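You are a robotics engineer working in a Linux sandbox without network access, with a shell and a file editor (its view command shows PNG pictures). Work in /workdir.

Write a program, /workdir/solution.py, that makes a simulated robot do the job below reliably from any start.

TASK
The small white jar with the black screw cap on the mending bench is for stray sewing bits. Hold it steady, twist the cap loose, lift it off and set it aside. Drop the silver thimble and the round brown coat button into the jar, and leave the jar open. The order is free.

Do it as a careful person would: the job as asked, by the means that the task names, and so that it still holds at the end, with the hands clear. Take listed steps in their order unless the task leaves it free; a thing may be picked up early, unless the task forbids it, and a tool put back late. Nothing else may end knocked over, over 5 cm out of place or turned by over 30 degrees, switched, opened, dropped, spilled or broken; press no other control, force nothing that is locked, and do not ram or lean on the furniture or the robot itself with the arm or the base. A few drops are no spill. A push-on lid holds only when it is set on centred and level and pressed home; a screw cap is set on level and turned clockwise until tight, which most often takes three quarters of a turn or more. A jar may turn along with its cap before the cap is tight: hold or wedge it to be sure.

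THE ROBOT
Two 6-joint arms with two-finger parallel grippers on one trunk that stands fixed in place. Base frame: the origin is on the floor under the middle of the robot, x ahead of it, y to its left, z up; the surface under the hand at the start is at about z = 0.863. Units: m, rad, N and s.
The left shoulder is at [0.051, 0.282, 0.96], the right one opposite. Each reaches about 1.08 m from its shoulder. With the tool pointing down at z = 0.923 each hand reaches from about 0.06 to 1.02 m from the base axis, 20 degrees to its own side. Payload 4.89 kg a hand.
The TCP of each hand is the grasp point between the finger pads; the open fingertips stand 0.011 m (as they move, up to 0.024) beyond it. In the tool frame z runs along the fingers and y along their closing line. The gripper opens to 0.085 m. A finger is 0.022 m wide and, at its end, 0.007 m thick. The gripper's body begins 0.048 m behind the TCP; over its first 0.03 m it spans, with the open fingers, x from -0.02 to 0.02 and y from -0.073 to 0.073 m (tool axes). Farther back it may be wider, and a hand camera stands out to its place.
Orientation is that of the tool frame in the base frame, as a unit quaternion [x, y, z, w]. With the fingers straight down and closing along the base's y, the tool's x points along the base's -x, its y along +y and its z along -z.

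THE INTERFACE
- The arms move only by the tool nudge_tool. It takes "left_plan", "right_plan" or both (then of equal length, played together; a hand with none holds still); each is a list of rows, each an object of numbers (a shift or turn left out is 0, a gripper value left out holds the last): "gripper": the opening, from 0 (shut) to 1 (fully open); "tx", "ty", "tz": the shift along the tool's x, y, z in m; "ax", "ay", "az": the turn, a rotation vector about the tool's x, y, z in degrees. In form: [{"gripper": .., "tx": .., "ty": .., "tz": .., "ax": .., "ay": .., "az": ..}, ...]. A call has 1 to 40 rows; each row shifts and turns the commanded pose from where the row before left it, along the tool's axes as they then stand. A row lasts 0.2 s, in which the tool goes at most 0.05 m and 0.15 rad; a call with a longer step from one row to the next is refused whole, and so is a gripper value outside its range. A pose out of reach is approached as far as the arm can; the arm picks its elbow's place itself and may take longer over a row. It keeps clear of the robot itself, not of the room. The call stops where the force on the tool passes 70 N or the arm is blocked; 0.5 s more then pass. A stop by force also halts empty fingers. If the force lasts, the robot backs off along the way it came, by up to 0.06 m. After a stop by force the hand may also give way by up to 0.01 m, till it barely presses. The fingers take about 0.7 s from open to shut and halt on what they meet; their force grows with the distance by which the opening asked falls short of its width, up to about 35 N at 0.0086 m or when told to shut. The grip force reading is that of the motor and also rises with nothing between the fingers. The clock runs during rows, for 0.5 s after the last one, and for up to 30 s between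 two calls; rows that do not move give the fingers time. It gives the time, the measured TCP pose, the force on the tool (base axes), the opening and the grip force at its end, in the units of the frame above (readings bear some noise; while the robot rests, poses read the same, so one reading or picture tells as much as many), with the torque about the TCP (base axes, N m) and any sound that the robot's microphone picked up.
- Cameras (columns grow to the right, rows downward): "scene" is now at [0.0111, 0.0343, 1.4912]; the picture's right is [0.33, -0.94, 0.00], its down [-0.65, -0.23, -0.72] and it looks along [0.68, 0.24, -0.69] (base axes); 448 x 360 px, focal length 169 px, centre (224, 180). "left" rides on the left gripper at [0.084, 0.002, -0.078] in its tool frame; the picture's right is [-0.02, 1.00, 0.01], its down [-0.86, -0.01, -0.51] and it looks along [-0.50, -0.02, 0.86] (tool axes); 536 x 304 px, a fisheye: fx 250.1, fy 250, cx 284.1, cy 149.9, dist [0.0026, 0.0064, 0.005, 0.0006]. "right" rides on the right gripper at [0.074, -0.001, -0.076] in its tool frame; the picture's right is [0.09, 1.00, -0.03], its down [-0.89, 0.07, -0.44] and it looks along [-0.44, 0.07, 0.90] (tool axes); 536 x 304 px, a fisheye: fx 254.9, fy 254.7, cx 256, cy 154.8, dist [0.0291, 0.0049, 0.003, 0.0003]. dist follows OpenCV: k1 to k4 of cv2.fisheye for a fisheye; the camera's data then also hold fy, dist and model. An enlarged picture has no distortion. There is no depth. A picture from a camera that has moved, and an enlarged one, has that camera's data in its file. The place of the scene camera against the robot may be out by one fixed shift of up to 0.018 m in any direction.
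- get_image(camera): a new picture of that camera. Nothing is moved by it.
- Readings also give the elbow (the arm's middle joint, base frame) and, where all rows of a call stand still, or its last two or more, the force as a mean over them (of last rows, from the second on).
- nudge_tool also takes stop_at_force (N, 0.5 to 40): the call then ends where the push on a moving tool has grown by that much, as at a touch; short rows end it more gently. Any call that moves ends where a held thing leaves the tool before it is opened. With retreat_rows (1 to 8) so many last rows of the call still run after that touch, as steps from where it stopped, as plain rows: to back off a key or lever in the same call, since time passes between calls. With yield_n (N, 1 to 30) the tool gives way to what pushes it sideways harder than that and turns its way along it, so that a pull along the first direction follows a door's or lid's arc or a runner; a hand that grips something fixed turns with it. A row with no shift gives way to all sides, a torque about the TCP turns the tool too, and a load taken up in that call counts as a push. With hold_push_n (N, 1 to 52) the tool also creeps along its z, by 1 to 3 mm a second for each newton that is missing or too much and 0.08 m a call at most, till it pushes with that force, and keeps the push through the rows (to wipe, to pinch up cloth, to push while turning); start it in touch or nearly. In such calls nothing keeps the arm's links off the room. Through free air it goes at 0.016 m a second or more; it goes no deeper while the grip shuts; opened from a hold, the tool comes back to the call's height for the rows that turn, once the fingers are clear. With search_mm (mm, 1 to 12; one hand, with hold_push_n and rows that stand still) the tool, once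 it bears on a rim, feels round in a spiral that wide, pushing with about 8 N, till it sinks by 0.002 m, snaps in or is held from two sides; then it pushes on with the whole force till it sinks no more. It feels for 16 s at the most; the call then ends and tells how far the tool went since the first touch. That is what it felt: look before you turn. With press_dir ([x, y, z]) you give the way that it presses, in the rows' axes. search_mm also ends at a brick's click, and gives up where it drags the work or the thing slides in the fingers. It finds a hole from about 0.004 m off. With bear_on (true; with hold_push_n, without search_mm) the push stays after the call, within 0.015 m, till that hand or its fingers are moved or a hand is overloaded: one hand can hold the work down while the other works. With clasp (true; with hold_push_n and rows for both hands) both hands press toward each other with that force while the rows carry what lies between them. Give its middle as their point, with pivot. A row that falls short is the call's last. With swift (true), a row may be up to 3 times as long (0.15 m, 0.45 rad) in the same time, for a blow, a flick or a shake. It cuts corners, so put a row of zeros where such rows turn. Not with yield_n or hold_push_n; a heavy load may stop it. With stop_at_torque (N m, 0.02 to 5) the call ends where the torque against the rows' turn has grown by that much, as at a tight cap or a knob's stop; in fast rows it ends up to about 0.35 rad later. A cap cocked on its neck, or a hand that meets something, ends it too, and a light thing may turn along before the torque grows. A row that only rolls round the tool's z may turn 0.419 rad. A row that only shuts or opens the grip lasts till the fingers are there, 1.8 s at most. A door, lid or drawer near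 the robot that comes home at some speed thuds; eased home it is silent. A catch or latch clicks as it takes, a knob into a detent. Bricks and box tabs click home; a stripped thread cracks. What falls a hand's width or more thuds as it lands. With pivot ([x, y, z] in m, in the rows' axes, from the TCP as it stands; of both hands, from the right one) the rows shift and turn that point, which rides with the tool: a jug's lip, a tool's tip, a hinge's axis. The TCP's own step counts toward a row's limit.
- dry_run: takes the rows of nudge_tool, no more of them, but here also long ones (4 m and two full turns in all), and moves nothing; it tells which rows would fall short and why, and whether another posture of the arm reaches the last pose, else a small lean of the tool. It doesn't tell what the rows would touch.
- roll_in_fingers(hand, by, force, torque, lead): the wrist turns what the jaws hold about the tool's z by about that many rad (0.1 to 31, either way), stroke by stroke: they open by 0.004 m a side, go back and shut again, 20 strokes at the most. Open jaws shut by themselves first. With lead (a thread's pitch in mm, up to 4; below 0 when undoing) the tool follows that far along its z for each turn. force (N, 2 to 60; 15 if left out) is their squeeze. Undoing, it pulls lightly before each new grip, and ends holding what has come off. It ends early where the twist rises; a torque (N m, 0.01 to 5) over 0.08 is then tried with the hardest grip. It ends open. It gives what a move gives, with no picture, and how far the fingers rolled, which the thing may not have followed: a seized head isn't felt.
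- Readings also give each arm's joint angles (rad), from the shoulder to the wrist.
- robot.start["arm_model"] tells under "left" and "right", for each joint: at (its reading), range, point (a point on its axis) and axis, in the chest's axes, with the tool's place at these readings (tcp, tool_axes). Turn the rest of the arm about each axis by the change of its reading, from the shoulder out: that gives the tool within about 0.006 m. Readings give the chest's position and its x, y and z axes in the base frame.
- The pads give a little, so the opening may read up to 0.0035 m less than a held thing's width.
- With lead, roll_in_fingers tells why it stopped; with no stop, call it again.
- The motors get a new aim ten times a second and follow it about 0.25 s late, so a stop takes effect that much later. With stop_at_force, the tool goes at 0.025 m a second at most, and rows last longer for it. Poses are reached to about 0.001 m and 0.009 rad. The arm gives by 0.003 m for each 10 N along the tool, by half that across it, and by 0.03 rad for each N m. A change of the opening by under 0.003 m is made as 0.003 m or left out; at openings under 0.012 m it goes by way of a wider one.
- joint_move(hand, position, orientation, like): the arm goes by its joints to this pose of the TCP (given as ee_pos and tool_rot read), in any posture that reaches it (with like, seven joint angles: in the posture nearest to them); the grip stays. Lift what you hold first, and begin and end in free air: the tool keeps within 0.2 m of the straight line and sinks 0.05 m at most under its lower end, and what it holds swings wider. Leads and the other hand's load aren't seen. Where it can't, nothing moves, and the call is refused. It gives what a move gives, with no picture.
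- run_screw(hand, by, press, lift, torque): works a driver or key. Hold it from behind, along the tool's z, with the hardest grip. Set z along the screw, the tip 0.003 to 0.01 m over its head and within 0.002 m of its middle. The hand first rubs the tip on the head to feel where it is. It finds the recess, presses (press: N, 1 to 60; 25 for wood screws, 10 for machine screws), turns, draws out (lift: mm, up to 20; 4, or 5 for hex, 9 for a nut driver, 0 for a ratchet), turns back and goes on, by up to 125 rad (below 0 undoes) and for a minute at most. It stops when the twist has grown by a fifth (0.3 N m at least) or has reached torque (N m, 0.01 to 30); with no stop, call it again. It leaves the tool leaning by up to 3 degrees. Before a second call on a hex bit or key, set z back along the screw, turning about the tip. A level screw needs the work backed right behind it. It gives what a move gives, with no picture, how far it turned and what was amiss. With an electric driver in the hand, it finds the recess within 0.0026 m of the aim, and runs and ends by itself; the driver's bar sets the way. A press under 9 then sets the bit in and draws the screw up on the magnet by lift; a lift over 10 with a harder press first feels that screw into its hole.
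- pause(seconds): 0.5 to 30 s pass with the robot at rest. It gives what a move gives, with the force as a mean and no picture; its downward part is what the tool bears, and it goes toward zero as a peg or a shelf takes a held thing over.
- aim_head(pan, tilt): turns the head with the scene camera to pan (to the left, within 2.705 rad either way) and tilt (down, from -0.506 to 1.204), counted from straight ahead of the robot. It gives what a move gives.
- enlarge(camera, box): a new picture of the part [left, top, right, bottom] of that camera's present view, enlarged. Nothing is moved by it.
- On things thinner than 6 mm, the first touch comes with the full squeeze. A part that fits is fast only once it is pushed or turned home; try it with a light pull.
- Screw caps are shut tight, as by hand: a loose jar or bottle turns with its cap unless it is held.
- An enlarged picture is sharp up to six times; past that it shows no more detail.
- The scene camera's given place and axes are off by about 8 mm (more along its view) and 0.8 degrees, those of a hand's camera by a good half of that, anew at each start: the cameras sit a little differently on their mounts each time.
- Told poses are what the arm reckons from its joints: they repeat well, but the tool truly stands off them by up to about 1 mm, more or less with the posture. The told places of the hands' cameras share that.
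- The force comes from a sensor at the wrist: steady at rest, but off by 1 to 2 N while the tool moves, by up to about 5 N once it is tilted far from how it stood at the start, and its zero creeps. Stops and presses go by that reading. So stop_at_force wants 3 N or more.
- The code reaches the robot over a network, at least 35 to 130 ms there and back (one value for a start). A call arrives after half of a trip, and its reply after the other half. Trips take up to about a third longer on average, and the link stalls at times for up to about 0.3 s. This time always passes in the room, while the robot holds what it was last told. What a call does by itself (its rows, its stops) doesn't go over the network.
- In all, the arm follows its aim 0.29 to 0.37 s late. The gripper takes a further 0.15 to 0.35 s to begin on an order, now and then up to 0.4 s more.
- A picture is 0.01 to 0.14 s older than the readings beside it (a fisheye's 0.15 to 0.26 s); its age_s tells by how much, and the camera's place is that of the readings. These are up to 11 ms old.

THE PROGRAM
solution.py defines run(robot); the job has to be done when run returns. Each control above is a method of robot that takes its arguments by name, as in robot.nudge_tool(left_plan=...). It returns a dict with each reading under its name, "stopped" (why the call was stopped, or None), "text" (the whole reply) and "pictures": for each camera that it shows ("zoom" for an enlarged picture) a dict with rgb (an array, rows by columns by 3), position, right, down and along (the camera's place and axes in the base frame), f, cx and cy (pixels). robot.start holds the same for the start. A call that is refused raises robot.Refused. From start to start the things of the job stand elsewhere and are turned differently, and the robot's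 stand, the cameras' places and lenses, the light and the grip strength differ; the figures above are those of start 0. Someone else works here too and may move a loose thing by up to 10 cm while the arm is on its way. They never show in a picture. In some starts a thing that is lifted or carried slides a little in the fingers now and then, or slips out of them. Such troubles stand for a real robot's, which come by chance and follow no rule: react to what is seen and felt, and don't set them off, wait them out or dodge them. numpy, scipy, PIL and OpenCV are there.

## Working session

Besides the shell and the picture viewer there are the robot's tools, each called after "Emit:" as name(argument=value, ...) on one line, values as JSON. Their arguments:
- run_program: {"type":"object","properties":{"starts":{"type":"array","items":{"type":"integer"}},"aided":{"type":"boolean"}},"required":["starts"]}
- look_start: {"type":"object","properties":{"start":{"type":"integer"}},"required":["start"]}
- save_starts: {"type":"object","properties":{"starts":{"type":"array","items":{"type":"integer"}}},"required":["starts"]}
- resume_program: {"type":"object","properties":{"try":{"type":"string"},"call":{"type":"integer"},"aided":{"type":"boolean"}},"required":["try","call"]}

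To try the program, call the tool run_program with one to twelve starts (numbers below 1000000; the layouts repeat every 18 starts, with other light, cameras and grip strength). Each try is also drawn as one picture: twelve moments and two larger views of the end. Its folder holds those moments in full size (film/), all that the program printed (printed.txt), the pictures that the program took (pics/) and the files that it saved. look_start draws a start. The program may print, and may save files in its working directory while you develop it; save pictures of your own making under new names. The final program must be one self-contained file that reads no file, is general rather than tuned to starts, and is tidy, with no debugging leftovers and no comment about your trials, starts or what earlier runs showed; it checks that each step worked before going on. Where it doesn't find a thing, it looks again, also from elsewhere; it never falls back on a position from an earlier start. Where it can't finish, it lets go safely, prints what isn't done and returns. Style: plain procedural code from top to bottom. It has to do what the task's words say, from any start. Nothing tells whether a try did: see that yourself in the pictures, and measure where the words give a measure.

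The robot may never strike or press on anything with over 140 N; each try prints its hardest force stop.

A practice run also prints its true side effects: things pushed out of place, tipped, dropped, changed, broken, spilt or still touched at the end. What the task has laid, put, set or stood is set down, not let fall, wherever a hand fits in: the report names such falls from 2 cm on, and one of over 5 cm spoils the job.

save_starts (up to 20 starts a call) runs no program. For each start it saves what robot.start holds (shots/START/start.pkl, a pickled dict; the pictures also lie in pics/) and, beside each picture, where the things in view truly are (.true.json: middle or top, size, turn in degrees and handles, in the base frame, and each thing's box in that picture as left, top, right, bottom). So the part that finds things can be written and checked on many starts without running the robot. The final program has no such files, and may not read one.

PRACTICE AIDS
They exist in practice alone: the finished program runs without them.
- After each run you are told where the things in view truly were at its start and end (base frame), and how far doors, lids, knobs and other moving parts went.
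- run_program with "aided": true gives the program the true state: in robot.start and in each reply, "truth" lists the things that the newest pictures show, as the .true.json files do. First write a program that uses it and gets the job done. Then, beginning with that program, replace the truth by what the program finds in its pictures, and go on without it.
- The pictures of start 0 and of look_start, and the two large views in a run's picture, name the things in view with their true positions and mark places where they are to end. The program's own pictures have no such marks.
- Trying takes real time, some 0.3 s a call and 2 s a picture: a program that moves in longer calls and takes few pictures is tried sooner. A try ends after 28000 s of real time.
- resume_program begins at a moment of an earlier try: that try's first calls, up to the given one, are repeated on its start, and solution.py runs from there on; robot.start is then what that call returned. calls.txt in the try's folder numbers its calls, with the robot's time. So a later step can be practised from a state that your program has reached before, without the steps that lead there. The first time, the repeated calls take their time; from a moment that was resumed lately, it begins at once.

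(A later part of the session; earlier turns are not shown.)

```bash
cd /workdir; wc -l dev/main.py; cat dev/main.py | head -520
```

```text
880 dev/main.py
"""Opens the jar, sets its cap aside and drops the thimble and the brown coat button into it.

The left hand holds the jar from the side while the right one unscrews the cap from above.
Things are found by fitting the edges of their round shapes to enlarged pictures, and
heights by touch. Lengths are in metres, angles in degrees.
"""
import cv2
import numpy as np
from scipy.spatial.transform import Rotation

UP = np.array([0.0, 0.0, 1.0])
SIDES = {"left": 1, "right": -1}
CAMERA_AXES = ("right", "down", "along")

ROUGH_BENCH = 0.863   # the stated height of the bench, used until the first touch
JAR_HEIGHT = 0.077    # with its cap on
RIM_HEIGHT = 0.073
JAR_RADIUS = 0.036
CAP_HEIGHT = 0.015
CAP_DEPTH = 0.013     # how far the fingertips reach down the side of the cap
CAP_PITCH = 0.0035
SWING = 50            # a stroke turns the cap from this far on one side of the left hand to the other
HOLD_HEIGHT = 0.033   # where the left hand takes the jar
HOLD_TILT = 15
HOVER = 0.13          # at this height the hand and its load pass over the jar
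LOOKOUT = 0.28        # height of a hand that surveys the bench
REACH = 0.86          # of a hand that points straight down, from its arm's base

# Each shape lists its parts from the top down; a part is the hull of (height, radius) rings.
SHAPES = {
    "shut jar": [[(0.058, 0.0307), (0.0765, 0.0307)], [(0.004, 0.036), (0.042, 0.036)]],
    "open jar": [[(0.073, 0.025)], [(0.073, 0.0278)], [(0.057, 0.0305), (0.063, 0.0298)],
                 [(0.004, 0.036), (0.042, 0.036)]],
    "cap": [[(0.0005, 0.0305), (0.0145, 0.0305)]],
    "thimble": [[(0.0003, 0.0087), (0.0158, 0.0068), (0.0183, 0.0056), (0.0194, 0.003)]],
    "button": [[(0.003, 0.0082)], [(0.0012, 0.0118), (0.0025, 0.0117)]],
    "bobbin": [[(0.012, 0.0032)], [(0.0115, 0.01)], [(0.001, 0.0098)]],
}
UPRIGHT = [UP]
ANY_WAY_UP = [UP, -UP] + [np.array([np.cos(a), np.sin(a), -0.14]) / np.hypot(1, 0.14)
                          for a in np.radians(np.arange(0, 360, 10))]
HELD_WIDTHS = {"jar": (0.064, 0.079), "cap": (0.057, 0.067), "thimble": (0.009, 0.024), "button": (0.018, 0.027)}
# The opening that straddles a thing, and how far the hand comes off the bench before it shuts.
PICKING = {"cap": (0.08, 0.008), "thimble": (0.036, 0.005), "button": (0.036, 0.0005)}


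# ---------------------------------------------------------------- pictures

def unit(v):
    return v / np.linalg.norm(v)


def apart(a, b):
    """Level distance between points."""
    return np.linalg.norm((a - b)[..., :2], axis=-1)


def project(cam, points):
    """Pixel positions of base-frame points in a pinhole or fisheye picture."""
    x, y, z = ((points - cam["position"]) @ cam[axis] for axis in CAMERA_AXES)
    if cam.get("model") == "fisheye":
        r = np.hypot(x, y) + 1e-9
        angle = np.arctan2(r, z)
        gain = angle * np.polyval([*cam["dist"][::-1], 1], angle ** 2) / r
    else:
        gain = 1 / np.maximum(z, 1e-3)
    return np.stack([cam["cx"] + cam["f"] * x * gain, cam["cy"] + cam.get("fy", cam["f"]) * y * gain], -1)


def sample(pic, points):
    """The picture's log colours at a grid of points, and which of the points it shows."""
    uv = project(pic, points).astype(np.float32)
    rgb = pic["rgb"].astype(np.float32)
    height, width = rgb.shape[:2]
    shown = ((uv >= 0) & (uv <= (width - 1, height - 1))).all(-1)
    stride = np.median(np.linalg.norm(np.diff(uv, axis=1), axis=-1))
    if 1.5 < stride < 20:
        rgb = cv2.GaussianBlur(rgb, (0, 0), 0.35 * stride)
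    return np.log(cv2.remap(rgb, uv, None, cv2.INTER_LINEAR, borderMode=cv2.BORDER_REPLICATE) + 15), shown


def level_grid(centre, half, cell):
    steps = np.arange(-half, half, cell)
    return centre + np.stack(np.meshgrid(steps, steps, [0.0], indexing="ij"), -1)[:, :, 0]


def polar_grid(centre, radii):
    turn = np.radians(np.arange(0, 360, 10))[:, None, None]
    return centre + radii[None, :, None] * (np.cos(turn) * (1, 0, 0) + np.sin(turn) * (0, 1, 0))


def close_up(pic, centre, half, pixel):
    """Redraws a picture as an upright pinhole view that looks straight at centre."""
    along = unit(centre - pic["position"])
    right = unit(np.cross(along, UP + (1e-6, 0, 0)))
    down = np.cross(along, right)
    n = int(half / pixel)
    steps = np.arange(-n, n + 1) * pixel
    image, shown = sample(pic, centre + steps[None, :, None] * right + steps[:, None, None] * down)
    return dict(position=pic["position"], along=along, right=right, down=down, cx=n, cy=n,
                f=np.linalg.norm(centre - pic["position"]) / pixel, image=image, shown=shown)


def slopes(image, blur):
    return np.gradient(cv2.GaussianBlur(image, (0, 0), blur), axis=(0, 1))


def edge_maps(view):
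    """For each of 16 directions: how clearly, from 0 to 1, a pixel lies on a sharp edge across it."""
    gy, gx = slopes(view["image"], 1.0)
    channel = np.argmax(gx ** 2 + gy ** 2, -1)[..., None]
    gx, gy = (np.take_along_axis(g, channel, -1)[..., 0] for g in (gx, gy))
    size = np.hypot(gx, gy) + 1e-6
    sharp = size - 0.7 * np.hypot(*slopes(view["image"], 3.0)).max(-1)
    ridge = size / cv2.dilate(size, np.ones((3, 3))) * np.clip((sharp - 0.004) / 0.012, 0, 1) * view["shown"]
    return [ridge * cv2.pow((gx * np.cos(a) + gy * np.sin(a)) / size, 8)
            for a in np.arange(16, dtype=np.float32) * np.float32(np.pi / 16)]


def solid(shape, axis):
    """Points on each part of a shape that rests on the origin with its axis as given."""
    side = unit(np.cross(axis, (0.6, 0.5, 0.4)))
    turn = np.radians(np.arange(0, 360, 7.5))[:, None]
    circle = np.cos(turn) * side + np.sin(turn) * np.cross(axis, side)
    parts = [np.vstack([h * axis + r * circle for h, r in rings]) for rings in SHAPES[shape]]
    if axis[2] < 1:
        body = np.vstack(parts)
        parts = [part - [*(axis[:2] * (body @ axis).max() / 2), body[:, 2].min()] for part in parts]
    return parts


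def outline(view, parts):
    """Rows of (column, row, direction of 16) along the edges that no earlier part hides."""
    hulls, found = [], []
    for part in parts:
        hull = cv2.convexHull(project(view, part).astype(np.float32))[:, 0]
        loop = np.vstack([hull, hull[:1]])
        length = np.r_[0, np.cumsum(np.linalg.norm(np.diff(loop, axis=0), axis=1))]
        at = np.linspace(0, length[-1], int(length[-1] / 3) + 1, endpoint=False)
        points = np.c_[np.interp(at, length, loop[:, 0]), np.interp(at, length, loop[:, 1])]
        way = np.roll(points, -1, 0) - np.roll(points, 1, 0)
        normals = np.arctan2(way[:, 0], -way[:, 1]) * 16 / np.pi
        found += [(u, v, normal) for (u, v), normal in zip(points, normals)
                  if all(cv2.pointPolygonTest(cover, (u, v), True) < -1.5 for cover in hulls)]
        hulls.append(hull)
    return np.round(found).astype(int)


def match(pic, shape, guess, reach, axes=UPRIGHT):
    """The best fit of a shape's edges within reach of guess; its score runs from 0 to 1."""
    size = np.vstack(SHAPES[shape]).max(0)
    if size[1] > 0.02:
        pixel, scales = 0.0007, np.arange(0.86, 1.15, 0.02)
    else:
        pixel, scales = 0.0004, np.arange(0.91, 1.1, 0.03)
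    best = dict(place=guess)
    for window in (reach, 4 * pixel):
        place, n = best["place"], int(window / pixel)
        view = close_up(pic, place + UP * size[0] / 2, window + np.hypot(*size) + 0.01, pixel)
        edges = edge_maps(view)
        best = dict(score=-1)
        for axis in axes:
            parts = solid(shape, axis)
            middle = parts[0].mean(0)
            for scale in scales:
                points = outline(view, [place + middle + scale * (part - middle) for part in parts])
                points[:, :2] = np.clip(points[:, :2], n, 2 * view["cx"] - n)
                votes = sum(edges[k % 16][v - n:v + n + 1, u - n:u + n + 1] for u, v, k in points)
                _, score, _, shift = cv2.minMaxLoc(votes / len(points))
                if score > best["score"]:
                    u, v = project(view, place + middle) + shift - n - view["cx"]
                    ray = unit(view["f"] * view["along"] + u * view["right"] + v * view["down"])
                    hit = view["position"] + ray * (place + middle - view["position"])[2] / ray[2]
                    best = dict(shape=shape, score=score, place=hit - middle, ray=ray, axis=axis)
        axes = [best["axis"]]
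    return best


def darkness(pic, place):
    """How much darker a button's rim is than the bench round it; its face may be pale with glare."""
    rim, _ = sample(pic, polar_grid(place + UP * 0.002, np.arange(0.007, 0.012, 0.0003)))
    bench, _ = sample(pic, polar_grid(place, np.arange(0.016, 0.022, 0.0006)))
    return np.median(bench.mean(-1)) - np.median(rim.mean(-1).min(1))


def recognise(pic, name, guess, reach, fallen):
    """The fit of the cap, the thimble or the brown button near guess, or None if it is something else."""
    fit = match(pic, name, guess, reach, ANY_WAY_UP if fallen and name == "thimble" else UPRIGHT)
    if fit["score"] < (0.6 if fit["axis"] is UP else 0.53):
        return None
    if name == "cap":
        return fit
    if name == "button" and darkness(pic, fit["place"]) < 0.4:
        return None
    rivals = [match(pic, other, fit["place"], 0.008) for other in ("thimble", "button", "bobbin") if other != name]
    limit = fit["score"] - 0.04 if name == "button" else min(fit["score"] - 0.07, 0.64)
    return fit if all(rival["score"] < limit for rival in rivals) else None


def like_bench(image, known):
    """Where a top view has about the colour of the lighter half of its known part."""
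    light = image.mean(-1)
    change = image - np.median(image[known & (light >= np.median(light[known]) - 0.1)], axis=0)
    shade = change.mean(-1)
    return (np.linalg.norm(change - shade[..., None], axis=-1) < 0.22) & (np.abs(shade) < 0.6)


def ring_values(values, cells):
    """For each cell of a map, twelve values on a ring round it, from the lowest up."""
    return np.sort([np.roll(values, (round(cells * np.cos(a)), round(cells * np.sin(a))), (0, 1))
                    for a in np.radians(np.arange(0, 360, 30))], axis=0)


def peaks(points, values):
    """The grid points where a map has a clear peak, the highest first."""
    found = (values == cv2.dilate(values, np.ones((11, 11)))) & (values > 0.1)
    return list(points[found][np.argsort(-values[found])])


def dark_discs(pic, centre):
    """Places at the height of centre that are as dark and as wide as the cap or the jar's mouth."""
    points = level_grid(centre, 0.48, 0.006)
    image, shown = sample(pic, points)
    red = image[..., 0]
    inner = cv2.GaussianBlur(cv2.dilate(red, np.ones((3, 3))), (0, 0), 1.0)
    return peaks(points, (ring_values(red, 8)[1] - inner) * shown)


def specks(pic, centre):
    """Places where something as small as a button stands out from the bench."""
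    points = level_grid(centre, 0.55, 0.0022)
    image, shown = sample(pic, points + UP * 0.005)
    around = cv2.medianBlur((image * 45).astype(np.uint8), 35).astype(np.float32) / 45
    odd = cv2.GaussianBlur(np.linalg.norm(image - around, axis=-1), (0, 0), 2.2)
    on_bench = shown & like_bench(around, shown) & (np.abs(points[..., 0] - centre[0]) < 0.42)
    return peaks(points, (odd - 1.5 * ring_values(odd, 11)[7]) * on_bench)


def bare_bench(pics, points, centre):
    """Which points of a level grid at least one of the pictures shows as bare bench."""
    bare = np.zeros(points.shape[:2], bool)
    for pic in pics:
        image, shown = sample(pic, points)
        known = shown & (apart(points, centre) < 0.15)
        if known.any():
            steep = np.hypot(*slopes(image, 1.0)).max(-1) > 0.07
            plain = (shown & like_bench(image, known) & ~steep).astype(np.uint8)
            _, patches = cv2.connectedComponents(plain, connectivity=4)
            bare |= (patches > 0) & (np.bincount(patches[known], minlength=patches.max() + 1)[patches] > 400)
    return bare


# ---------------------------------------------------------------- arms

def tool_axes(yaw, tilt):
    """The tool's axes with its camera side toward yaw and its fingers tilt below level."""
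    return Rotation.from_euler("ZYZ", [yaw, 90 + tilt, 180], degrees=True).as_matrix()


def tool_pose(rig, hand):
    return np.array(rig["now"][hand + "_ee_pos"]), Rotation.from_quat(rig["now"][hand + "_tool_rot"]).as_matrix()


def measured_aim(rig, hand):
    """The hand's measured pose as (x, y, z, yaw, tilt)."""
    position, axes = tool_pose(rig, hand)
    yaw, tilt = np.degrees([np.arctan2(axes[0, 1], -axes[1, 1]), np.arctan2(-axes[2, 2], axes[2, 0])])
    return np.r_[position, yaw % 360, tilt]


def tip_reach(width):
    """How far the fingertips stand beyond the TCP at an opening."""
    return np.interp(width, (0.022, 0.03, 0.04, 0.061, 0.085), (0.024, 0.0236, 0.0224, 0.0188, 0.011))


def aim_for_tips(point, yaw, tilt, width):
    """The (x, y, z, yaw, tilt) that brings the lowest part of the fingertips to a point."""
    axes = tool_axes(yaw, tilt)
    to_low_corner = -np.sign(90 - tilt) * axes[:, 0] * (0.007, 0.007, 0.011)
    return np.r_[point - to_low_corner - axes[:, 2] * tip_reach(width), yaw, tilt]


def plan_rows(start, goal, step):
    """Rows that take the tool straight from one (x, y, z, yaw, tilt) to another."""
    change = goal - start
    count = int(max(np.linalg.norm(change[:3]) / step, np.linalg.norm(change[3:]) / 8)) + 1
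    way = np.linspace(start, goal, count + 1)
    rows = []
    for a, b in zip(way, way[1:]):
        back = tool_axes(*a[3:]).T
        turn = Rotation.from_matrix(back @ tool_axes(*b[3:])).as_rotvec(degrees=True)
        rows.append(dict(zip(("tx", "ty", "tz", "ax", "ay", "az"), np.r_[back @ (b - a)[:3], turn].tolist())))
    return rows


def move(rig, hand, goal, step=0.04, touch=None):
    """Moves a hand straight to (x, y, z), with a new yaw and tilt if given.

    False if it didn't get there, as after a touch of that force.
    """
    start = rig["aim"][hand]
    goal = np.r_[goal, start[len(goal):]]
    if np.allclose(start, goal):
        return True
    rows = plan_rows(start, goal, step) + ([] if touch else [{"tz": 0.0}] * 2)
    options = {"stop_at_force": touch} if touch else {}
    for first in range(0, len(rows), 40):
        rig["now"] = rig["robot"].nudge_tool(**{hand + "_plan": rows[first:first + 40]}, **options)
        stopped, short = rig["now"]["stopped"], "out of reach" in rig["now"]["text"]
        if stopped or short:
            break
    weights = np.array([1, 1, 1, 0.002, 0.002])
    measured = measured_aim(rig, hand)
    way = (goal - start) * weights
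    share = (measured - start) * weights @ way / (way @ way) if stopped else 1
    on_line = start + share * (goal - start)
    strayed = np.linalg.norm((measured - on_line) * weights) > (0.003 if short else 0.012)
    rig["aim"][hand] = measured if strayed else on_line
    return not (strayed or stopped)


def shift(rig, hand, by, **options):
    return move(rig, hand, rig["aim"][hand][:3] + by, **options)


def rise(rig, hand, **options):
    """Takes a hand straight up to where it passes over the loose things."""
    return shift(rig, hand, UP * max(0.0, rig["bench"] + HOVER - rig["aim"][hand][2]), **options)


def set_grip(rig, hand, width):
    rig["now"] = rig["robot"].nudge_tool(**{hand + "_plan": [{"gripper": min(1.0, width / 0.085)}]})


def opening(rig, hand):
    return rig["now"][hand + "_gripper_width"]


def holds(rig, hand, name):
    return HELD_WIDTHS[name][0] < opening(rig, hand) < HELD_WIDTHS[name][1]


def let_go(rig, hand):
    """Parts the fingers a little, takes the hand straight up and opens it wide."""
    set_grip(rig, hand, opening(rig, hand) + 0.012)
    rig["now"] = rig["robot"].pause(seconds=0.5)
    rig["taken from"].pop(hand, None)
    rise(rig, hand, step=0.02)
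    set_grip(rig, hand, 0.085)


def first_in_reach(rig, hand, ways):
    """The first of the ways, each a list of (x, y, z, yaw, tilt), that the arm can follow; else None."""
    for way in ways:
        rows = [row for a, b in zip([rig["aim"][hand], *way], way) for row in plan_rows(a, b, 0.2)]
        if "fall short" not in rig["robot"].dry_run(**{hand + "_plan": rows[:40]})["text"]:
            return way
    return None


def park(rig, *hands):
    """Sends hands to their own sides, where they are out of the way and overlook the bench."""
    x, y, _ = rig["jar"].round(2)
    for hand in hands:
        side, height = SIDES[hand], HOVER if hand in rig["taken from"] else LOOKOUT
        rise(rig, hand)
        move(rig, hand, (np.clip(x, 0.32, 0.62), side * max(0.32, side * y + 0.3), rig["bench"] + height, 180, 80))


# ---------------------------------------------------------------- looking

def picture(rig, camera, centre=None, half=0.0):
    """A picture with corrected camera data: the whole view, or enlarged round centre (None if out of view)."""
    robot, error = rig["robot"], rig["camera error"][camera]
    cam = rig["cameras"][camera]
    if camera in SIDES:
        position, axes = tool_pose(rig, camera)
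        cam = dict(cam, position=position + axes @ cam["position"], **{a: axes @ cam[a] for a in CAMERA_AXES})
        error = axes @ error
    if centre is None:
        pic = robot.get_image(camera=camera)["pictures"][camera]
    else:
        size = np.array(cam["rgb"].shape[1::-1])
        middle = project(cam, centre - error)
        if (middle < 4).any() or (middle > size - 4).any():
            return None
        span = max(1.15 * half * cam["f"] / np.linalg.norm(centre - cam["position"]), size[0] / 13)
        box = np.r_[np.maximum(middle - span, 0), np.minimum(middle + span, size)]
        pic = robot.enlarge(camera=camera, box=box.astype(int).tolist())["pictures"]["zoom"]
    return dict(pic, position=pic["position"] + error)


def viewpoints(rig):
    """Yields the camera to look with: first with the hands parked, then from other places."""
    park(rig, *SIDES)
    yield from ("scene", "right", "left")
    for hand, side in SIDES.items():
        if hand not in rig["taken from"]:
            x, _, z = rig["aim"][hand][:3]
            for aside, tilt in ((0.3, 110), (0.08, 105), (0.03, 70)):
                move(rig, hand, (x, rig["jar"][1] + side * aside, z, 180, tilt))
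                yield hand
            park(rig, hand)


def sight_jar(rig, camera, guess, reach):
    """The better fit of the shut and the open jar near guess."""
    pic = picture(rig, camera, guess + UP * 0.06, 0.055 + reach)
    if pic is None:
        return dict(shape=None, score=0)
    return max((match(pic, shape, guess, reach) for shape in ("shut jar", "open jar")), key=lambda fit: fit["score"])


def find_jar(rig):
    """Searches the bench for the jar and notes its place."""
    for camera in viewpoints(rig):
        tops = dark_discs(picture(rig, camera), np.array([0.5, 0.0, rig["bench"] + RIM_HEIGHT]))
        for guess in [rig["jar"]] + [top - UP * RIM_HEIGHT for top in tops[:14]]:
            fit = sight_jar(rig, camera, guess, 0.035)
            if fit["score"] > 0.62:
                rig["jar"] = fit["place"]
                park(rig, *SIDES)
                return
    raise RuntimeError("the jar isn't to be seen standing on the bench")


def track_jar(rig, hand, reach=0.012):
    """Updates the jar's place from a hand's camera. Returns its fit, or None if it has gone."""
    fit = sight_jar(rig, hand, rig["jar"], reach)
    if fit["score"] < 0.5:
        return None
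    rig["jar"] = fit["place"]
    return fit


def look_for(rig, camera, name, hint, fallen):
    """Looks over one camera's view for a thing, beginning near hint."""
    jar, pic = rig["jar"], picture(rig, camera)
    if name == "cap":
        places = [top - UP * CAP_HEIGHT for top in dark_discs(pic, jar + UP * CAP_HEIGHT)[:8]]
    else:
        places = [place for place in specks(pic, jar + (0.05, 0, 0)) if apart(place, jar) > JAR_RADIUS][:24]
    radius = np.vstack(SHAPES[name])[:, 1].max()
    beside_jar = polar_grid(jar, np.array([JAR_RADIUS + radius + 0.008]))[::4, 0]
    for place in sorted([*places, *beside_jar], key=lambda place: apart(place, hint)):
        pic = picture(rig, camera, place, radius + 0.035)
        fit = pic and recognise(pic, name, place, 0.02, fallen)
        if fit and sum(apart(fit["place"], wrong) < 0.02 for wrong in rig["mistaken"][name]) < 2:
            return fit
    return None


def search(rig, name, hint, fallen):
    """Searches the whole bench for the cap, the thimble or the button. Returns its fit, or None."""
    for camera in viewpoints(rig):
        fit = look_for(rig, camera, name, hint, fallen)
        if fit:
            return fit
    return None


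# ---------------------------------------------------------------- getting ready

def set_up(robot):
    """The record of what is known about the robot and the bench."""
    rig = {"robot": robot, "now": robot.start, "bench": ROUGH_BENCH, "jar": np.array([0.4, 0.0, ROUGH_BENCH]),
           "cap": None, "cap freed": False, "inside": [], "aim": {}, "base": {}, "cameras": {}, "taken from": {}, "blocked holds": 0,
           "mistaken": {name: [] for name in PICKING},
           "camera error": {camera: np.zeros(3) for camera in ("scene", *SIDES)}}
    for hand in SIDES:
        position, axes = tool_pose(rig, hand)
        cam = robot.start["pictures"][hand]
        rig["cameras"][hand] = dict(cam, position=axes.T @ (cam["position"] - position),
                                    **{a: axes.T @ cam[a] for a in CAMERA_AXES})
        rig["aim"][hand] = measured_aim(rig, hand)
        rig["base"][hand] = np.add(robot.start["chest position"], robot.start["arm_model"][hand]["point"][0])
    robot.aim_head(pan=0.0, tilt=0.9)
    robot.pause(seconds=0.5)
    rig["cameras"]["scene"] = robot.get_image(camera="scene")["pictures"]["scene"]
    return rig


def feel_height(rig):
    """Touches the top of the cap, which gives the heights of the jar and the bench."""
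    move(rig, "right", np.r_[rig["jar"] + UP * (HOVER + 0.04), 180, 90])
    if not track_jar(rig, "right", 0.045):
        return False
    set_grip(rig, "right", 0.02)
    top = rig["jar"] + UP * (JAR_HEIGHT + tip_reach(0.02))
    move(rig, "right", top + UP * 0.025)
    touched = not move(rig, "right", top - UP * 0.025, step=0.002, touch=5)
    foot = tool_pose(rig, "right")[0][2] - tip_reach(0.02) - JAR_HEIGHT
    move(rig, "right", rig["jar"] + UP * (HOVER + 0.04))
    set_grip(rig, "right", 0.085)
    if not (touched and track_jar(rig, "right")):
        return False
    rig["bench"] = rig["jar"][2] = foot
    return True


def calibrate(rig, hand):
    """Sights the jar from three sides. The rays must meet, which tells where the camera truly sits."""
    left_sides, right_sides, start = [], [], rig["jar"]
    for yaw, back in ((110, 0.0), (180, 0.04), (250, 0.0)):
        move(rig, hand, np.r_[start + UP * (HOVER + 0.02) - tool_axes(yaw, 90)[:, 0] * back, yaw, 90])
        fit = track_jar(rig, hand, 0.03)
        if not fit:
            return False
        across = np.eye(3) - np.outer(fit["ray"], fit["ray"])
        left_sides.append(across @ np.c_[tool_pose(rig, hand)[1], -np.eye(3, 2)])
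        right_sides.append(across @ (start - fit["place"]))
    matrix, wanted = np.vstack(left_sides), np.concatenate(right_sides)
    answer = np.linalg.lstsq(matrix, wanted, rcond=None)[0]
    if np.abs(matrix @ answer - wanted).max() > 0.0015 or np.linalg.norm(answer[:3]) > 0.03:
        return False
    rig["camera error"][hand] += answer[:3]
    rig["jar"] = start + [*answer[3:], 0]
    park(rig, hand)
    return True
```

```bash
cd /workdir; sed -n 520,880p dev/main.py; cat dev/dbg.py; cat dev/ed.py
```

```text
def calibrate_scene(rig):
    """Shifts the scene camera so that it sees the jar where the hands found it."""
    fit = sight_jar(rig, "scene", rig["jar"], 0.04)
    if fit["score"] > 0.55:
        rig["camera error"]["scene"] += rig["jar"] - fit["place"]


def at_the_jar(rig, step, *arguments):
    """Does a step that needs the jar's place, finding the jar anew each time that it fails."""
    for _ in range(4):
        if step(rig, *arguments):
            return
        find_jar(rig)
    raise RuntimeError(f"the step '{step.__name__}' failed again and again")


# ---------------------------------------------------------------- fetching and carrying

def look_closely(rig, hand, name, place, fallen):
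    """Hovers over a find and checks it, from a side where the jar doesn't hide it. A doubtful one takes two looks."""
    def hidden(yaw):
        sight_line = place + np.outer(np.linspace(0, 0.04, 5), tool_axes(yaw, 90)[:, 0])
        return apart(sight_line, rig["jar"]).min() < JAR_RADIUS + 0.012

    fits = []
    for yaw in sorted((180, 215, 145, 250, 110), key=hidden)[:4]:
        way = first_in_reach(rig, hand, ([aim_for_tips(place + UP * (HOVER - 0.011), yaw, tilt, 0.085)]
                                         for tilt in (90, 70, 105)))
        if not way:
            continue
        if apart(rig["aim"][hand][:3], place) > 0.05 or rig["aim"][hand][2] > way[0][2] + 0.05:
            move(rig, hand, way[0] - (0.05, 0, 0, 0, 0))
        move(rig, hand, way[0], step=0.005, touch=8)
        pic = picture(rig, hand, place, 0.065)
        fit = pic and recognise(pic, name, place, 0.03, fallen)
        if fit and (fit["score"] > 0.63 or any(apart(fit["place"], other["place"]) < 0.005 for other in fits)):
            return fit
        fits += [fit] if fit else []
    return None


def plan_pick(rig, hand, fit, width, tried):
    """The way down to a thing that keeps the fingers clearest of the jar, of other things and of ways that failed."""
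    place = fit["place"]
    points = level_grid(place, 0.15, 0.003)
    bare = bare_bench([picture(rig, hand), picture(rig, "scene")], points, place)
    clutter = points[~bare & (apart(points, place) > width / 2 + 0.006)] - place
    jar_wall = polar_grid(rig["jar"] + UP * 0.045, np.array([JAR_RADIUS]))[:, 0] - place

    def cost(pose):
        yaw, tilt = pose
        axes = tool_axes(yaw, tilt)
        to_clutter, to_jar = (np.linalg.norm(np.maximum(np.abs(things @ axes)[:, :2] - (0.018, 0.05), 0), axis=1)
                              for things in (clutter, jar_wall))
        return (abs(yaw - 180) / 90 + abs(tilt - 90) / 3 + 20 * (fit["axis"] @ axes[:, 1]) ** 2
                + 0.05 * np.exp(-to_clutter / 0.004).sum() + 5 * np.exp(-to_jar / 0.005).sum()
                + 3 * sum(apart(aim[:3], place) < 0.02 and abs(aim[3] - yaw) < 40 and aim[4] == tilt for aim in tried))

    poses = sorted(((yaw, tilt) for yaw in range(90, 271, 10) for tilt in (90, 78, 102, 65)), key=cost)
    crowding = np.clip(JAR_RADIUS + 0.026 - apart(place, rig["jar"]), 0, 0.006)
    target = place + crowding * unit((place - rig["jar"]) * (1, 1, 0))
    return first_in_reach(rig, hand, ([aim_for_tips(target + UP * height, *pose, width)
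                                       for height in (HOVER - 0.024, 0.006, -0.008)] for pose in poses))


def pick(rig, hand, name, fit, tried):
    """Straddles the thing, feels for the bench and grips it. True if it is then in the fingers."""
    width, lift = PICKING[name]
    way = plan_pick(rig, hand, fit, width, tried)
    if not way:
        return False
    above, low, through = way
    tried.append(low)
    set_grip(rig, hand, width)
    if (move(rig, hand, above, step=0.005, touch=8) and move(rig, hand, low, step=0.005, touch=5)
            and not move(rig, hand, through, step=0.001, touch=4)):
        shift(rig, hand, UP * lift)
        set_grip(rig, hand, 0.0)
        if holds(rig, hand, name):
            rig["taken from"][hand] = fit["place"]
            return True
        set_grip(rig, hand, width)
    rise(rig, hand)
    set_grip(rig, hand, 0.085)
    return False


def fetch(rig, name, hint, fallen):
    """Finds a thing and grips it, with the nearer hand that also reaches the jar. Returns the hand, or None."""
    tried = []
    for _ in range(8):
        found = search(rig, name, hint, fallen)
        if not found and fallen:
            break
        if found:
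            hint = found["place"]
            spans = {hand: (apart(hint, base), apart(rig["jar"], base)) for hand, base in rig["base"].items()}
            hand = min(spans, key=lambda hand: (max(*spans[hand], REACH), spans[hand]))
            park(rig, *SIDES)
            fit = look_closely(rig, hand, name, hint, fallen)
            if fit and pick(rig, hand, name, fit, tried):
                return hand
            if not fit:
                rig["mistaken"][name].append(hint)
            find_jar(rig)
        fallen = True
    return None


def carry(rig, hand, goal):
    """Lifts the load and takes it to (x, y, z, yaw, tilt), going round the cap to stay over bare bench."""
    if not rise(rig, hand, step=0.02):
        return False
    if rig["cap"] is not None:
        nearest = min(np.linspace(rig["aim"][hand], goal, 30), key=lambda aim: apart(aim[:3], rig["cap"]))
        if apart(nearest[:3], rig["cap"]) < 0.05:
            nearest[:2] = rig["cap"][:2] + 0.065 * unit(nearest[:2] - rig["cap"][:2] + (0.01, 0))
            if not move(rig, hand, nearest, step=0.02):
                return False
    return move(rig, hand, goal, step=0.02)


def set_down(rig, hand, places):
    """Lowers the load at the first of the places where it meets the bench itself, and lets go.

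    Returns that place, or None if the load got away.
    """
    width, resting = opening(rig, hand), None
    for place in places:
        if (carry(rig, hand, np.r_[place + UP * HOVER, rig["aim"][hand][3:]])
                and move(rig, hand, place + UP * 0.08, step=0.02)):
            move(rig, hand, place + UP * 0.01, step=0.003, touch=5)
        if opening(rig, hand) < width - 0.004:
            break
        if rig["aim"][hand][2] < rig["bench"] + 0.033:
            resting = place
            break
    let_go(rig, hand)
    return resting


# ---------------------------------------------------------------- opening the jar

def ways_to_hold(rig):
    """Ways for the left hand to come at the jar so that its wrist lies level or higher, clear of the bench."""
    x, y, _ = rig["jar"] - rig["base"]["left"]
    wrist_to_tcp = 0.361
    level = 360 + np.degrees(np.arctan2(y, x) - np.arccos(min(1.0, wrist_to_tcp / np.hypot(x, y))))
    for yaw in min(level - 6, 255) - np.roll((0, 15, 30), rig["blocked holds"] // 2):
        beside = rig["jar"] - 0.04 * tool_axes(yaw, HOLD_TILT)[:, 2]
        yield [np.r_[beside + UP * (HOVER + 0.02), yaw, 70], np.r_[beside + UP * (HOVER - 0.02), yaw, HOLD_TILT],
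               *(np.r_[spot + UP * HOLD_HEIGHT, yaw, HOLD_TILT] for spot in (beside, rig["jar"]))]


def hold_jar(rig):
    """Takes the body of the jar from the side with the left hand, looking at it before each stage."""
    way = first_in_reach(rig, "left", ways_to_hold(rig))
    if not way:
        raise RuntimeError("the left hand can't reach round the jar")
    planned_for = rig["jar"]
    if not (move(rig, "left", way[0]) and track_jar(rig, "left", 0.03)
            and move(rig, "left", way[1] + np.r_[rig["jar"] - planned_for, 0, 0])):
        return False
    for aim in way[2:]:
        if not track_jar(rig, "left"):
            return False
        if not move(rig, "left", aim[:3] + rig["jar"] - planned_for, step=0.005, touch=7):
            rig["blocked holds"] += 1
            return False
    if not track_jar(rig, "left"):
        return False
    set_grip(rig, "left", 0.0)
    return holds(rig, "left", "jar")


def leave_jar(rig):
    """Opens the tilted left hand and takes it up and away from the jar."""
    set_grip(rig, "left", 0.085)
    shift(rig, "left", UP * 0.02 - 0.015 * tool_pose(rig, "left")[1][:, 2], step=0.01)
    rise(rig, "left", step=0.02)
    move(rig, "left", np.r_[rig["aim"]["left"][:4] + (0, 0, 0.03, 0), 70])
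    park(rig, "left")


def places_for_cap(rig):
    """Bare places on the bench to the right of the jar, the best first."""
    jar, cell = rig["jar"], 0.003
    points = level_grid(jar, 0.4, cell)
    bare = bare_bench([picture(rig, "scene"), picture(rig, "right")], points, jar + (0.03, -0.1, 0))
    room = cv2.distanceTransform(bare.astype(np.uint8), cv2.DIST_L2, 5) * cell
    from_arm = apart(points, rig["base"]["right"])
    usable = ((room > 0.04) & (points[..., 1] < jar[1] - 0.07) & (points[..., 0] < jar[0] + 0.12)
              & (np.abs(apart(points, jar) - 0.23) < 0.1) & (from_arm > 0.25) & (from_arm < REACH))
    worth = np.minimum(room, 0.08) - 0.1 * apart(points, jar)
    places = []
    while usable.any() and len(places) < 3:
        places.append(points[usable][np.argmax(worth[usable])])
        usable &= apart(points, places[-1]) > 0.06
    if not places:
        raise RuntimeError("there is no bare place for the cap")
    return places


def sight_cap(rig):
    """Where the right hand's camera sees the cap on the held jar, or None if it sees the mouth open."""
    jar, yaw = rig["jar"], rig["aim"]["left"][3] - SWING
    move(rig, "right", np.r_[jar + UP * (HOVER + 0.03) + 0.015 * tool_axes(yaw + SWING, 90)[:, 0], yaw, 90])
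    fit = sight_jar(rig, "right", jar, 0.006)
    if fit["shape"] == "open jar" and fit["score"] > 0.55:
        return None
    seat = jar + UP * (JAR_HEIGHT - CAP_HEIGHT)
    fit = match(picture(rig, "right", seat, 0.08), "cap", seat, 0.03)
    return np.r_[fit["place"][:2], jar[2]] if fit["score"] > 0.45 and apart(fit["place"], jar) > 0.006 else jar


def unscrew(rig, place):
    """Turns the cap anticlockwise, stroke by stroke, until a light pull lifts it. True if it is in the hand."""
    middle, risen = rig["aim"]["left"][3], 0.0
    grip = place + UP * (JAR_HEIGHT - CAP_DEPTH + tip_reach(0.061))
    move(rig, "right", grip + UP * 0.035)
    if not move(rig, "right", grip, step=0.004, touch=6):
        return False
    for stroke in range(10):
        set_grip(rig, "right", 0.0)
        if not (holds(rig, "right", "cap") and holds(rig, "left", "jar")):
            return False
        if stroke or not rig["cap freed"]:
            risen = min(risen + CAP_PITCH * 2 * SWING / 360, 0.005)
            move(rig, "right", np.r_[grip + UP * risen, middle + SWING])
        if stroke >= 2 or rig["cap freed"]:
            lifted = shift(rig, "right", UP * 0.016, step=0.001, touch=7)
            if lifted or not holds(rig, "right", "cap"):
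                rig["cap freed"] = True
                return lifted and move(rig, "right", np.r_[grip + UP * 0.035, middle], step=0.01)
        set_grip(rig, "right", 0.073)
        move(rig, "right", np.r_[grip + UP * risen, middle - SWING])
    return False


def open_jar(rig):
    """Holds the jar, takes its cap off and sets it aside. True if the jar is then seen to be open."""
    opened = False
    if hold_jar(rig):
        places = places_for_cap(rig)
        for _ in range(3):
            cap = sight_cap(rig)
            opened = cap is None
            if opened:
                break
            if unscrew(rig, cap):
                rig["taken from"]["right"] = places[0]
                rig["cap"] = set_down(rig, "right", places)
            else:
                let_go(rig, "right")
        park(rig, "right")
    leave_jar(rig)
    return opened


def tidy_cap(rig):
    """Fetches a cap that got away and sets it aside properly. True once it has been set down."""
    for _ in range(3):
        if rig["cap"] is not None:
            break
        places = places_for_cap(rig)
        hand = fetch(rig, "cap", rig["jar"], True)
        if not hand:
            break
        rig["cap"] = set_down(rig, hand, places)
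    return rig["cap"] is not None


# ---------------------------------------------------------------- filling the jar

def drop_in(rig, hand, name):
    """Carries the thing to the jar and lets it go right at the mouth. True once the hand is empty."""
    if carry(rig, hand, np.r_[rig["jar"] + (0.015, 0, HOVER), 180, 90]) or holds(rig, hand, name):
        fit = track_jar(rig, hand, 0.03)
        if not fit or fit["shape"] != "open jar":
            return False
        mouth = rig["jar"] + UP * (RIM_HEIGHT + tip_reach(opening(rig, hand)) + 0.002)
        over_mouth = (move(rig, hand, mouth + UP * 0.025, step=0.02) and move(rig, hand, mouth, step=0.004, touch=5)
                      and track_jar(rig, hand) and apart(rig["jar"], mouth) < 0.008)
        if not over_mouth and holds(rig, hand, name):
            return False
    let_go(rig, hand)
    return True


def look_inside(rig, hand):
    """Looks at the jar's floor from straight above and notes which of the two things lie on it."""
    yaw = 180 + 50 * SIDES[hand]
    camera = tool_axes(yaw, 75) @ (rig["cameras"][hand]["position"] + rig["camera error"][hand])
    over = rig["jar"]
    move(rig, hand, np.r_[over - camera * (1, 1, 0) + UP * HOVER, yaw, 75])
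    if not track_jar(rig, hand, 0.03):
        return False
    if apart(over, rig["jar"]) > 0.005:
        shift(rig, hand, rig["jar"] - over)
    floor = rig["jar"] + UP * 0.004
    pic = picture(rig, hand, floor, 0.055)
    shade = np.exp(np.median(sample(pic, polar_grid(floor, np.arange(0.012, 0.03, 0.001)))[0], axis=(0, 1))) - 15
    # The thimble is lighter than the floor and the button darker, so each is looked for with the other blanked out.
    views = {"thimble": (np.maximum(pic["rgb"], shade), ANY_WAY_UP), "button": (np.minimum(pic["rgb"], shade), UPRIGHT)}
    rig["inside"] = [name for name, (rgb, axes) in views.items()
                     if match(dict(pic, rgb=rgb), name, floor, 0.026, axes)["score"] > 0.46]
    return True


def put_in_jar(rig, name):
    """Drops the thimble or the button into the jar, fetching it anew if it gets away. True once it is seen inside."""
    hint = rig["jar"]
    for attempt in range(5):
        hand = fetch(rig, name, hint, attempt > 0)
        if not hand:
            break
        at_the_jar(rig, drop_in, hand, name)
        hint = rig["aim"][hand][:3]
        at_the_jar(rig, look_inside, hand)
        if name in rig["inside"]:
            return True
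    return False


# ---------------------------------------------------------------- the job

def clear_hands(rig):
    """Sets down whatever is still held and takes both hands away."""
    for hand in ("right", "left"):
        if hand in rig["taken from"]:
            set_down(rig, hand, [rig["taken from"][hand]])
        elif rig["aim"][hand][4] < 45:
            leave_jar(rig)
        elif opening(rig, hand) < 0.08:
            let_go(rig, hand)
        park(rig, hand)


def run(robot):
    rig = set_up(robot)
    undone = {"jar": "the jar isn't open", "cap": "the cap isn't set aside",
              "button": "the brown button isn't seen in the jar", "thimble": "the thimble isn't seen in the jar"}
    try:
        find_jar(rig)
        at_the_jar(rig, feel_height)
        at_the_jar(rig, calibrate, "right")
        at_the_jar(rig, calibrate, "left")
        calibrate_scene(rig)
        at_the_jar(rig, open_jar)
        del undone["jar"]
        if tidy_cap(rig):
            del undone["cap"]
        for name in ("button", "thimble"):
            if put_in_jar(rig, name):
                del undone[name]
    except (RuntimeError, robot.Refused) as trouble:
        print("Stopped:", trouble)
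    clear_hands(rig)
    print("Not done: " + "; ".join(undone.values()) if undone else "Done: the thimble and the button are in the open jar.")


# ---- debug wrapper
import pickle as _pk, time as _time
np.set_printoptions(precision=4, suppress=True, linewidth=200)
_D = {"depth": 0, "rig": None, "keep": [], "truth": {}}
def _fmt(v):
        if "score" in v: return "fit(%s %.2f %s%s)" % (v["shape"], v["score"], v.get("place"), "" if v.get("axis", UP)[2] == 1 else " axis %s" % v["axis"].round(2))
        return "" if "robot" in v or "rgb" in v else str(v)
    if isinstance(v, list): return "list%d" % len(v) + (str(v[0]) if v and len(v) < 4 and v is not UPRIGHT else "")
    if isinstance(v, (float, np.floating)): return "%.4f" % v
    return str(getattr(v, "__name__", v)) if not isinstance(v, _Spy) else ""
def _wrap(name, pre=False):
    f = globals().get(name)
    if f is None: return
    def g(*a, **k):
        args = " ".join(_fmt(x) for x in list(a) + list(k.values()))
        if pre: print("  " * _D["depth"] + ">", name, args)
        _D["depth"] += 1
        try: r = f(*a, **k)
        finally: _D["depth"] -= 1
        if name == "set_up": _D["rig"] = r
        rig = _D["rig"]; ex = ""
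        if name in ("move", "set_grip"):
            n = rig["now"]; h = a[1]
            ex = "p%s F%s Tz%s w%s %s" % (n[h + "_ee_pos"], n[h + "_wrist_force"], n[h + "_torque"][2], n[h + "_gripper_width"],
                 [l[:200] for l in n["text"].split("\n") if not l.startswith(("left_", "right_", "left joints", "right joints", "chest", "head", "time"))] or "")
        if name.startswith("calibrate"): ex = str(rig["camera error"]) + str(rig["jar"])
        if name == "look_inside": _D["keep"].append(("inside", _D["pic"], rig["jar"].copy(), dict(_D["truth"]))); ex = str(rig["inside"])
        if name == "sight_cap": _D["keep"].append(("cap", _D["pic"], rig["jar"].copy(), dict(_D["truth"])))
        if name == "picture": _D["pic"] = r; return r
        if name == "move" and _D.get("n") is rig["now"]: return r
        if name in ("move", "set_grip"): _D["n"] = rig["now"]
        if name == "recognise": _D["keep"].append(("rec", a, r, dict(_D["truth"])))
        print("  " * _D["depth"] + "%.0f" % (rig["now"]["time"] if rig else 0), name, args, "->", _fmt(r), ex)
        return r
    g.__name__ = name
    globals()[name] = g
for _n in "set_up picture move set_grip match darkness recognise sight_jar first_in_reach places_for_cap calibrate_scene".split(): _wrap(_n)
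for _n in "find_jar look_for feel_height calibrate hold_jar unscrew set_down open_jar look_closely pick drop_in put_in_jar look_inside sight_cap fetch tidy_cap".split(): _wrap(_n, True)
class _Spy:
    def __init__(s, robot): s.r = robot; s.start = robot.start; s.Refused = robot.Refused; s.see(robot.start)
    def see(s, r):
        for t in r.get("truth") or []:
            if t["name"] in ("odds jar", "odds jar cap", "thimble", "coat button"):
                v = (t["centre"], t["tilt"])
                if t["name"] == "coat button":
                    if v not in _D.setdefault("bs", []): _D["bs"].append(v); print("TRUE", t["name"], v, t["yaw"])
                    _D["truth"]["buttons"] = list(_D["bs"])
                elif _D["truth"].get(t["name"]) != v: _D["truth"][t["name"]] = v; print("TRUE", t["name"], v, t["yaw"])
        return r
    def __getattr__(s, n):
        return lambda **k: s.see(getattr(s.r, n)(**k))
_run = run
def run(robot):
    t0 = _time.process_time()
    try: _run(_Spy(robot))
    finally:
        _pk.dump(_D["keep"], open("keep.pkl", "wb"))
        print("cpu %.0f" % (_time.process_time() - t0)); print(" " * 3000)
P='/workdir/dev/main.py'
s=open(P).read()
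def rep(a,b):
    global s
    assert s.count(a)>=1,a
    s=s.replace(a,b); open(P,'w').write(s)
def repfun(name,new):
    global s
    i=s.index('\ndef %s('%name)+1; j=s.find('\n\n\n',i)
    s=s[:i]+new.strip('\n')+(s[j:] if j>0 else '\n') if new else s[:i]+s[j+3:]
    open(P,'w').write(s)
```

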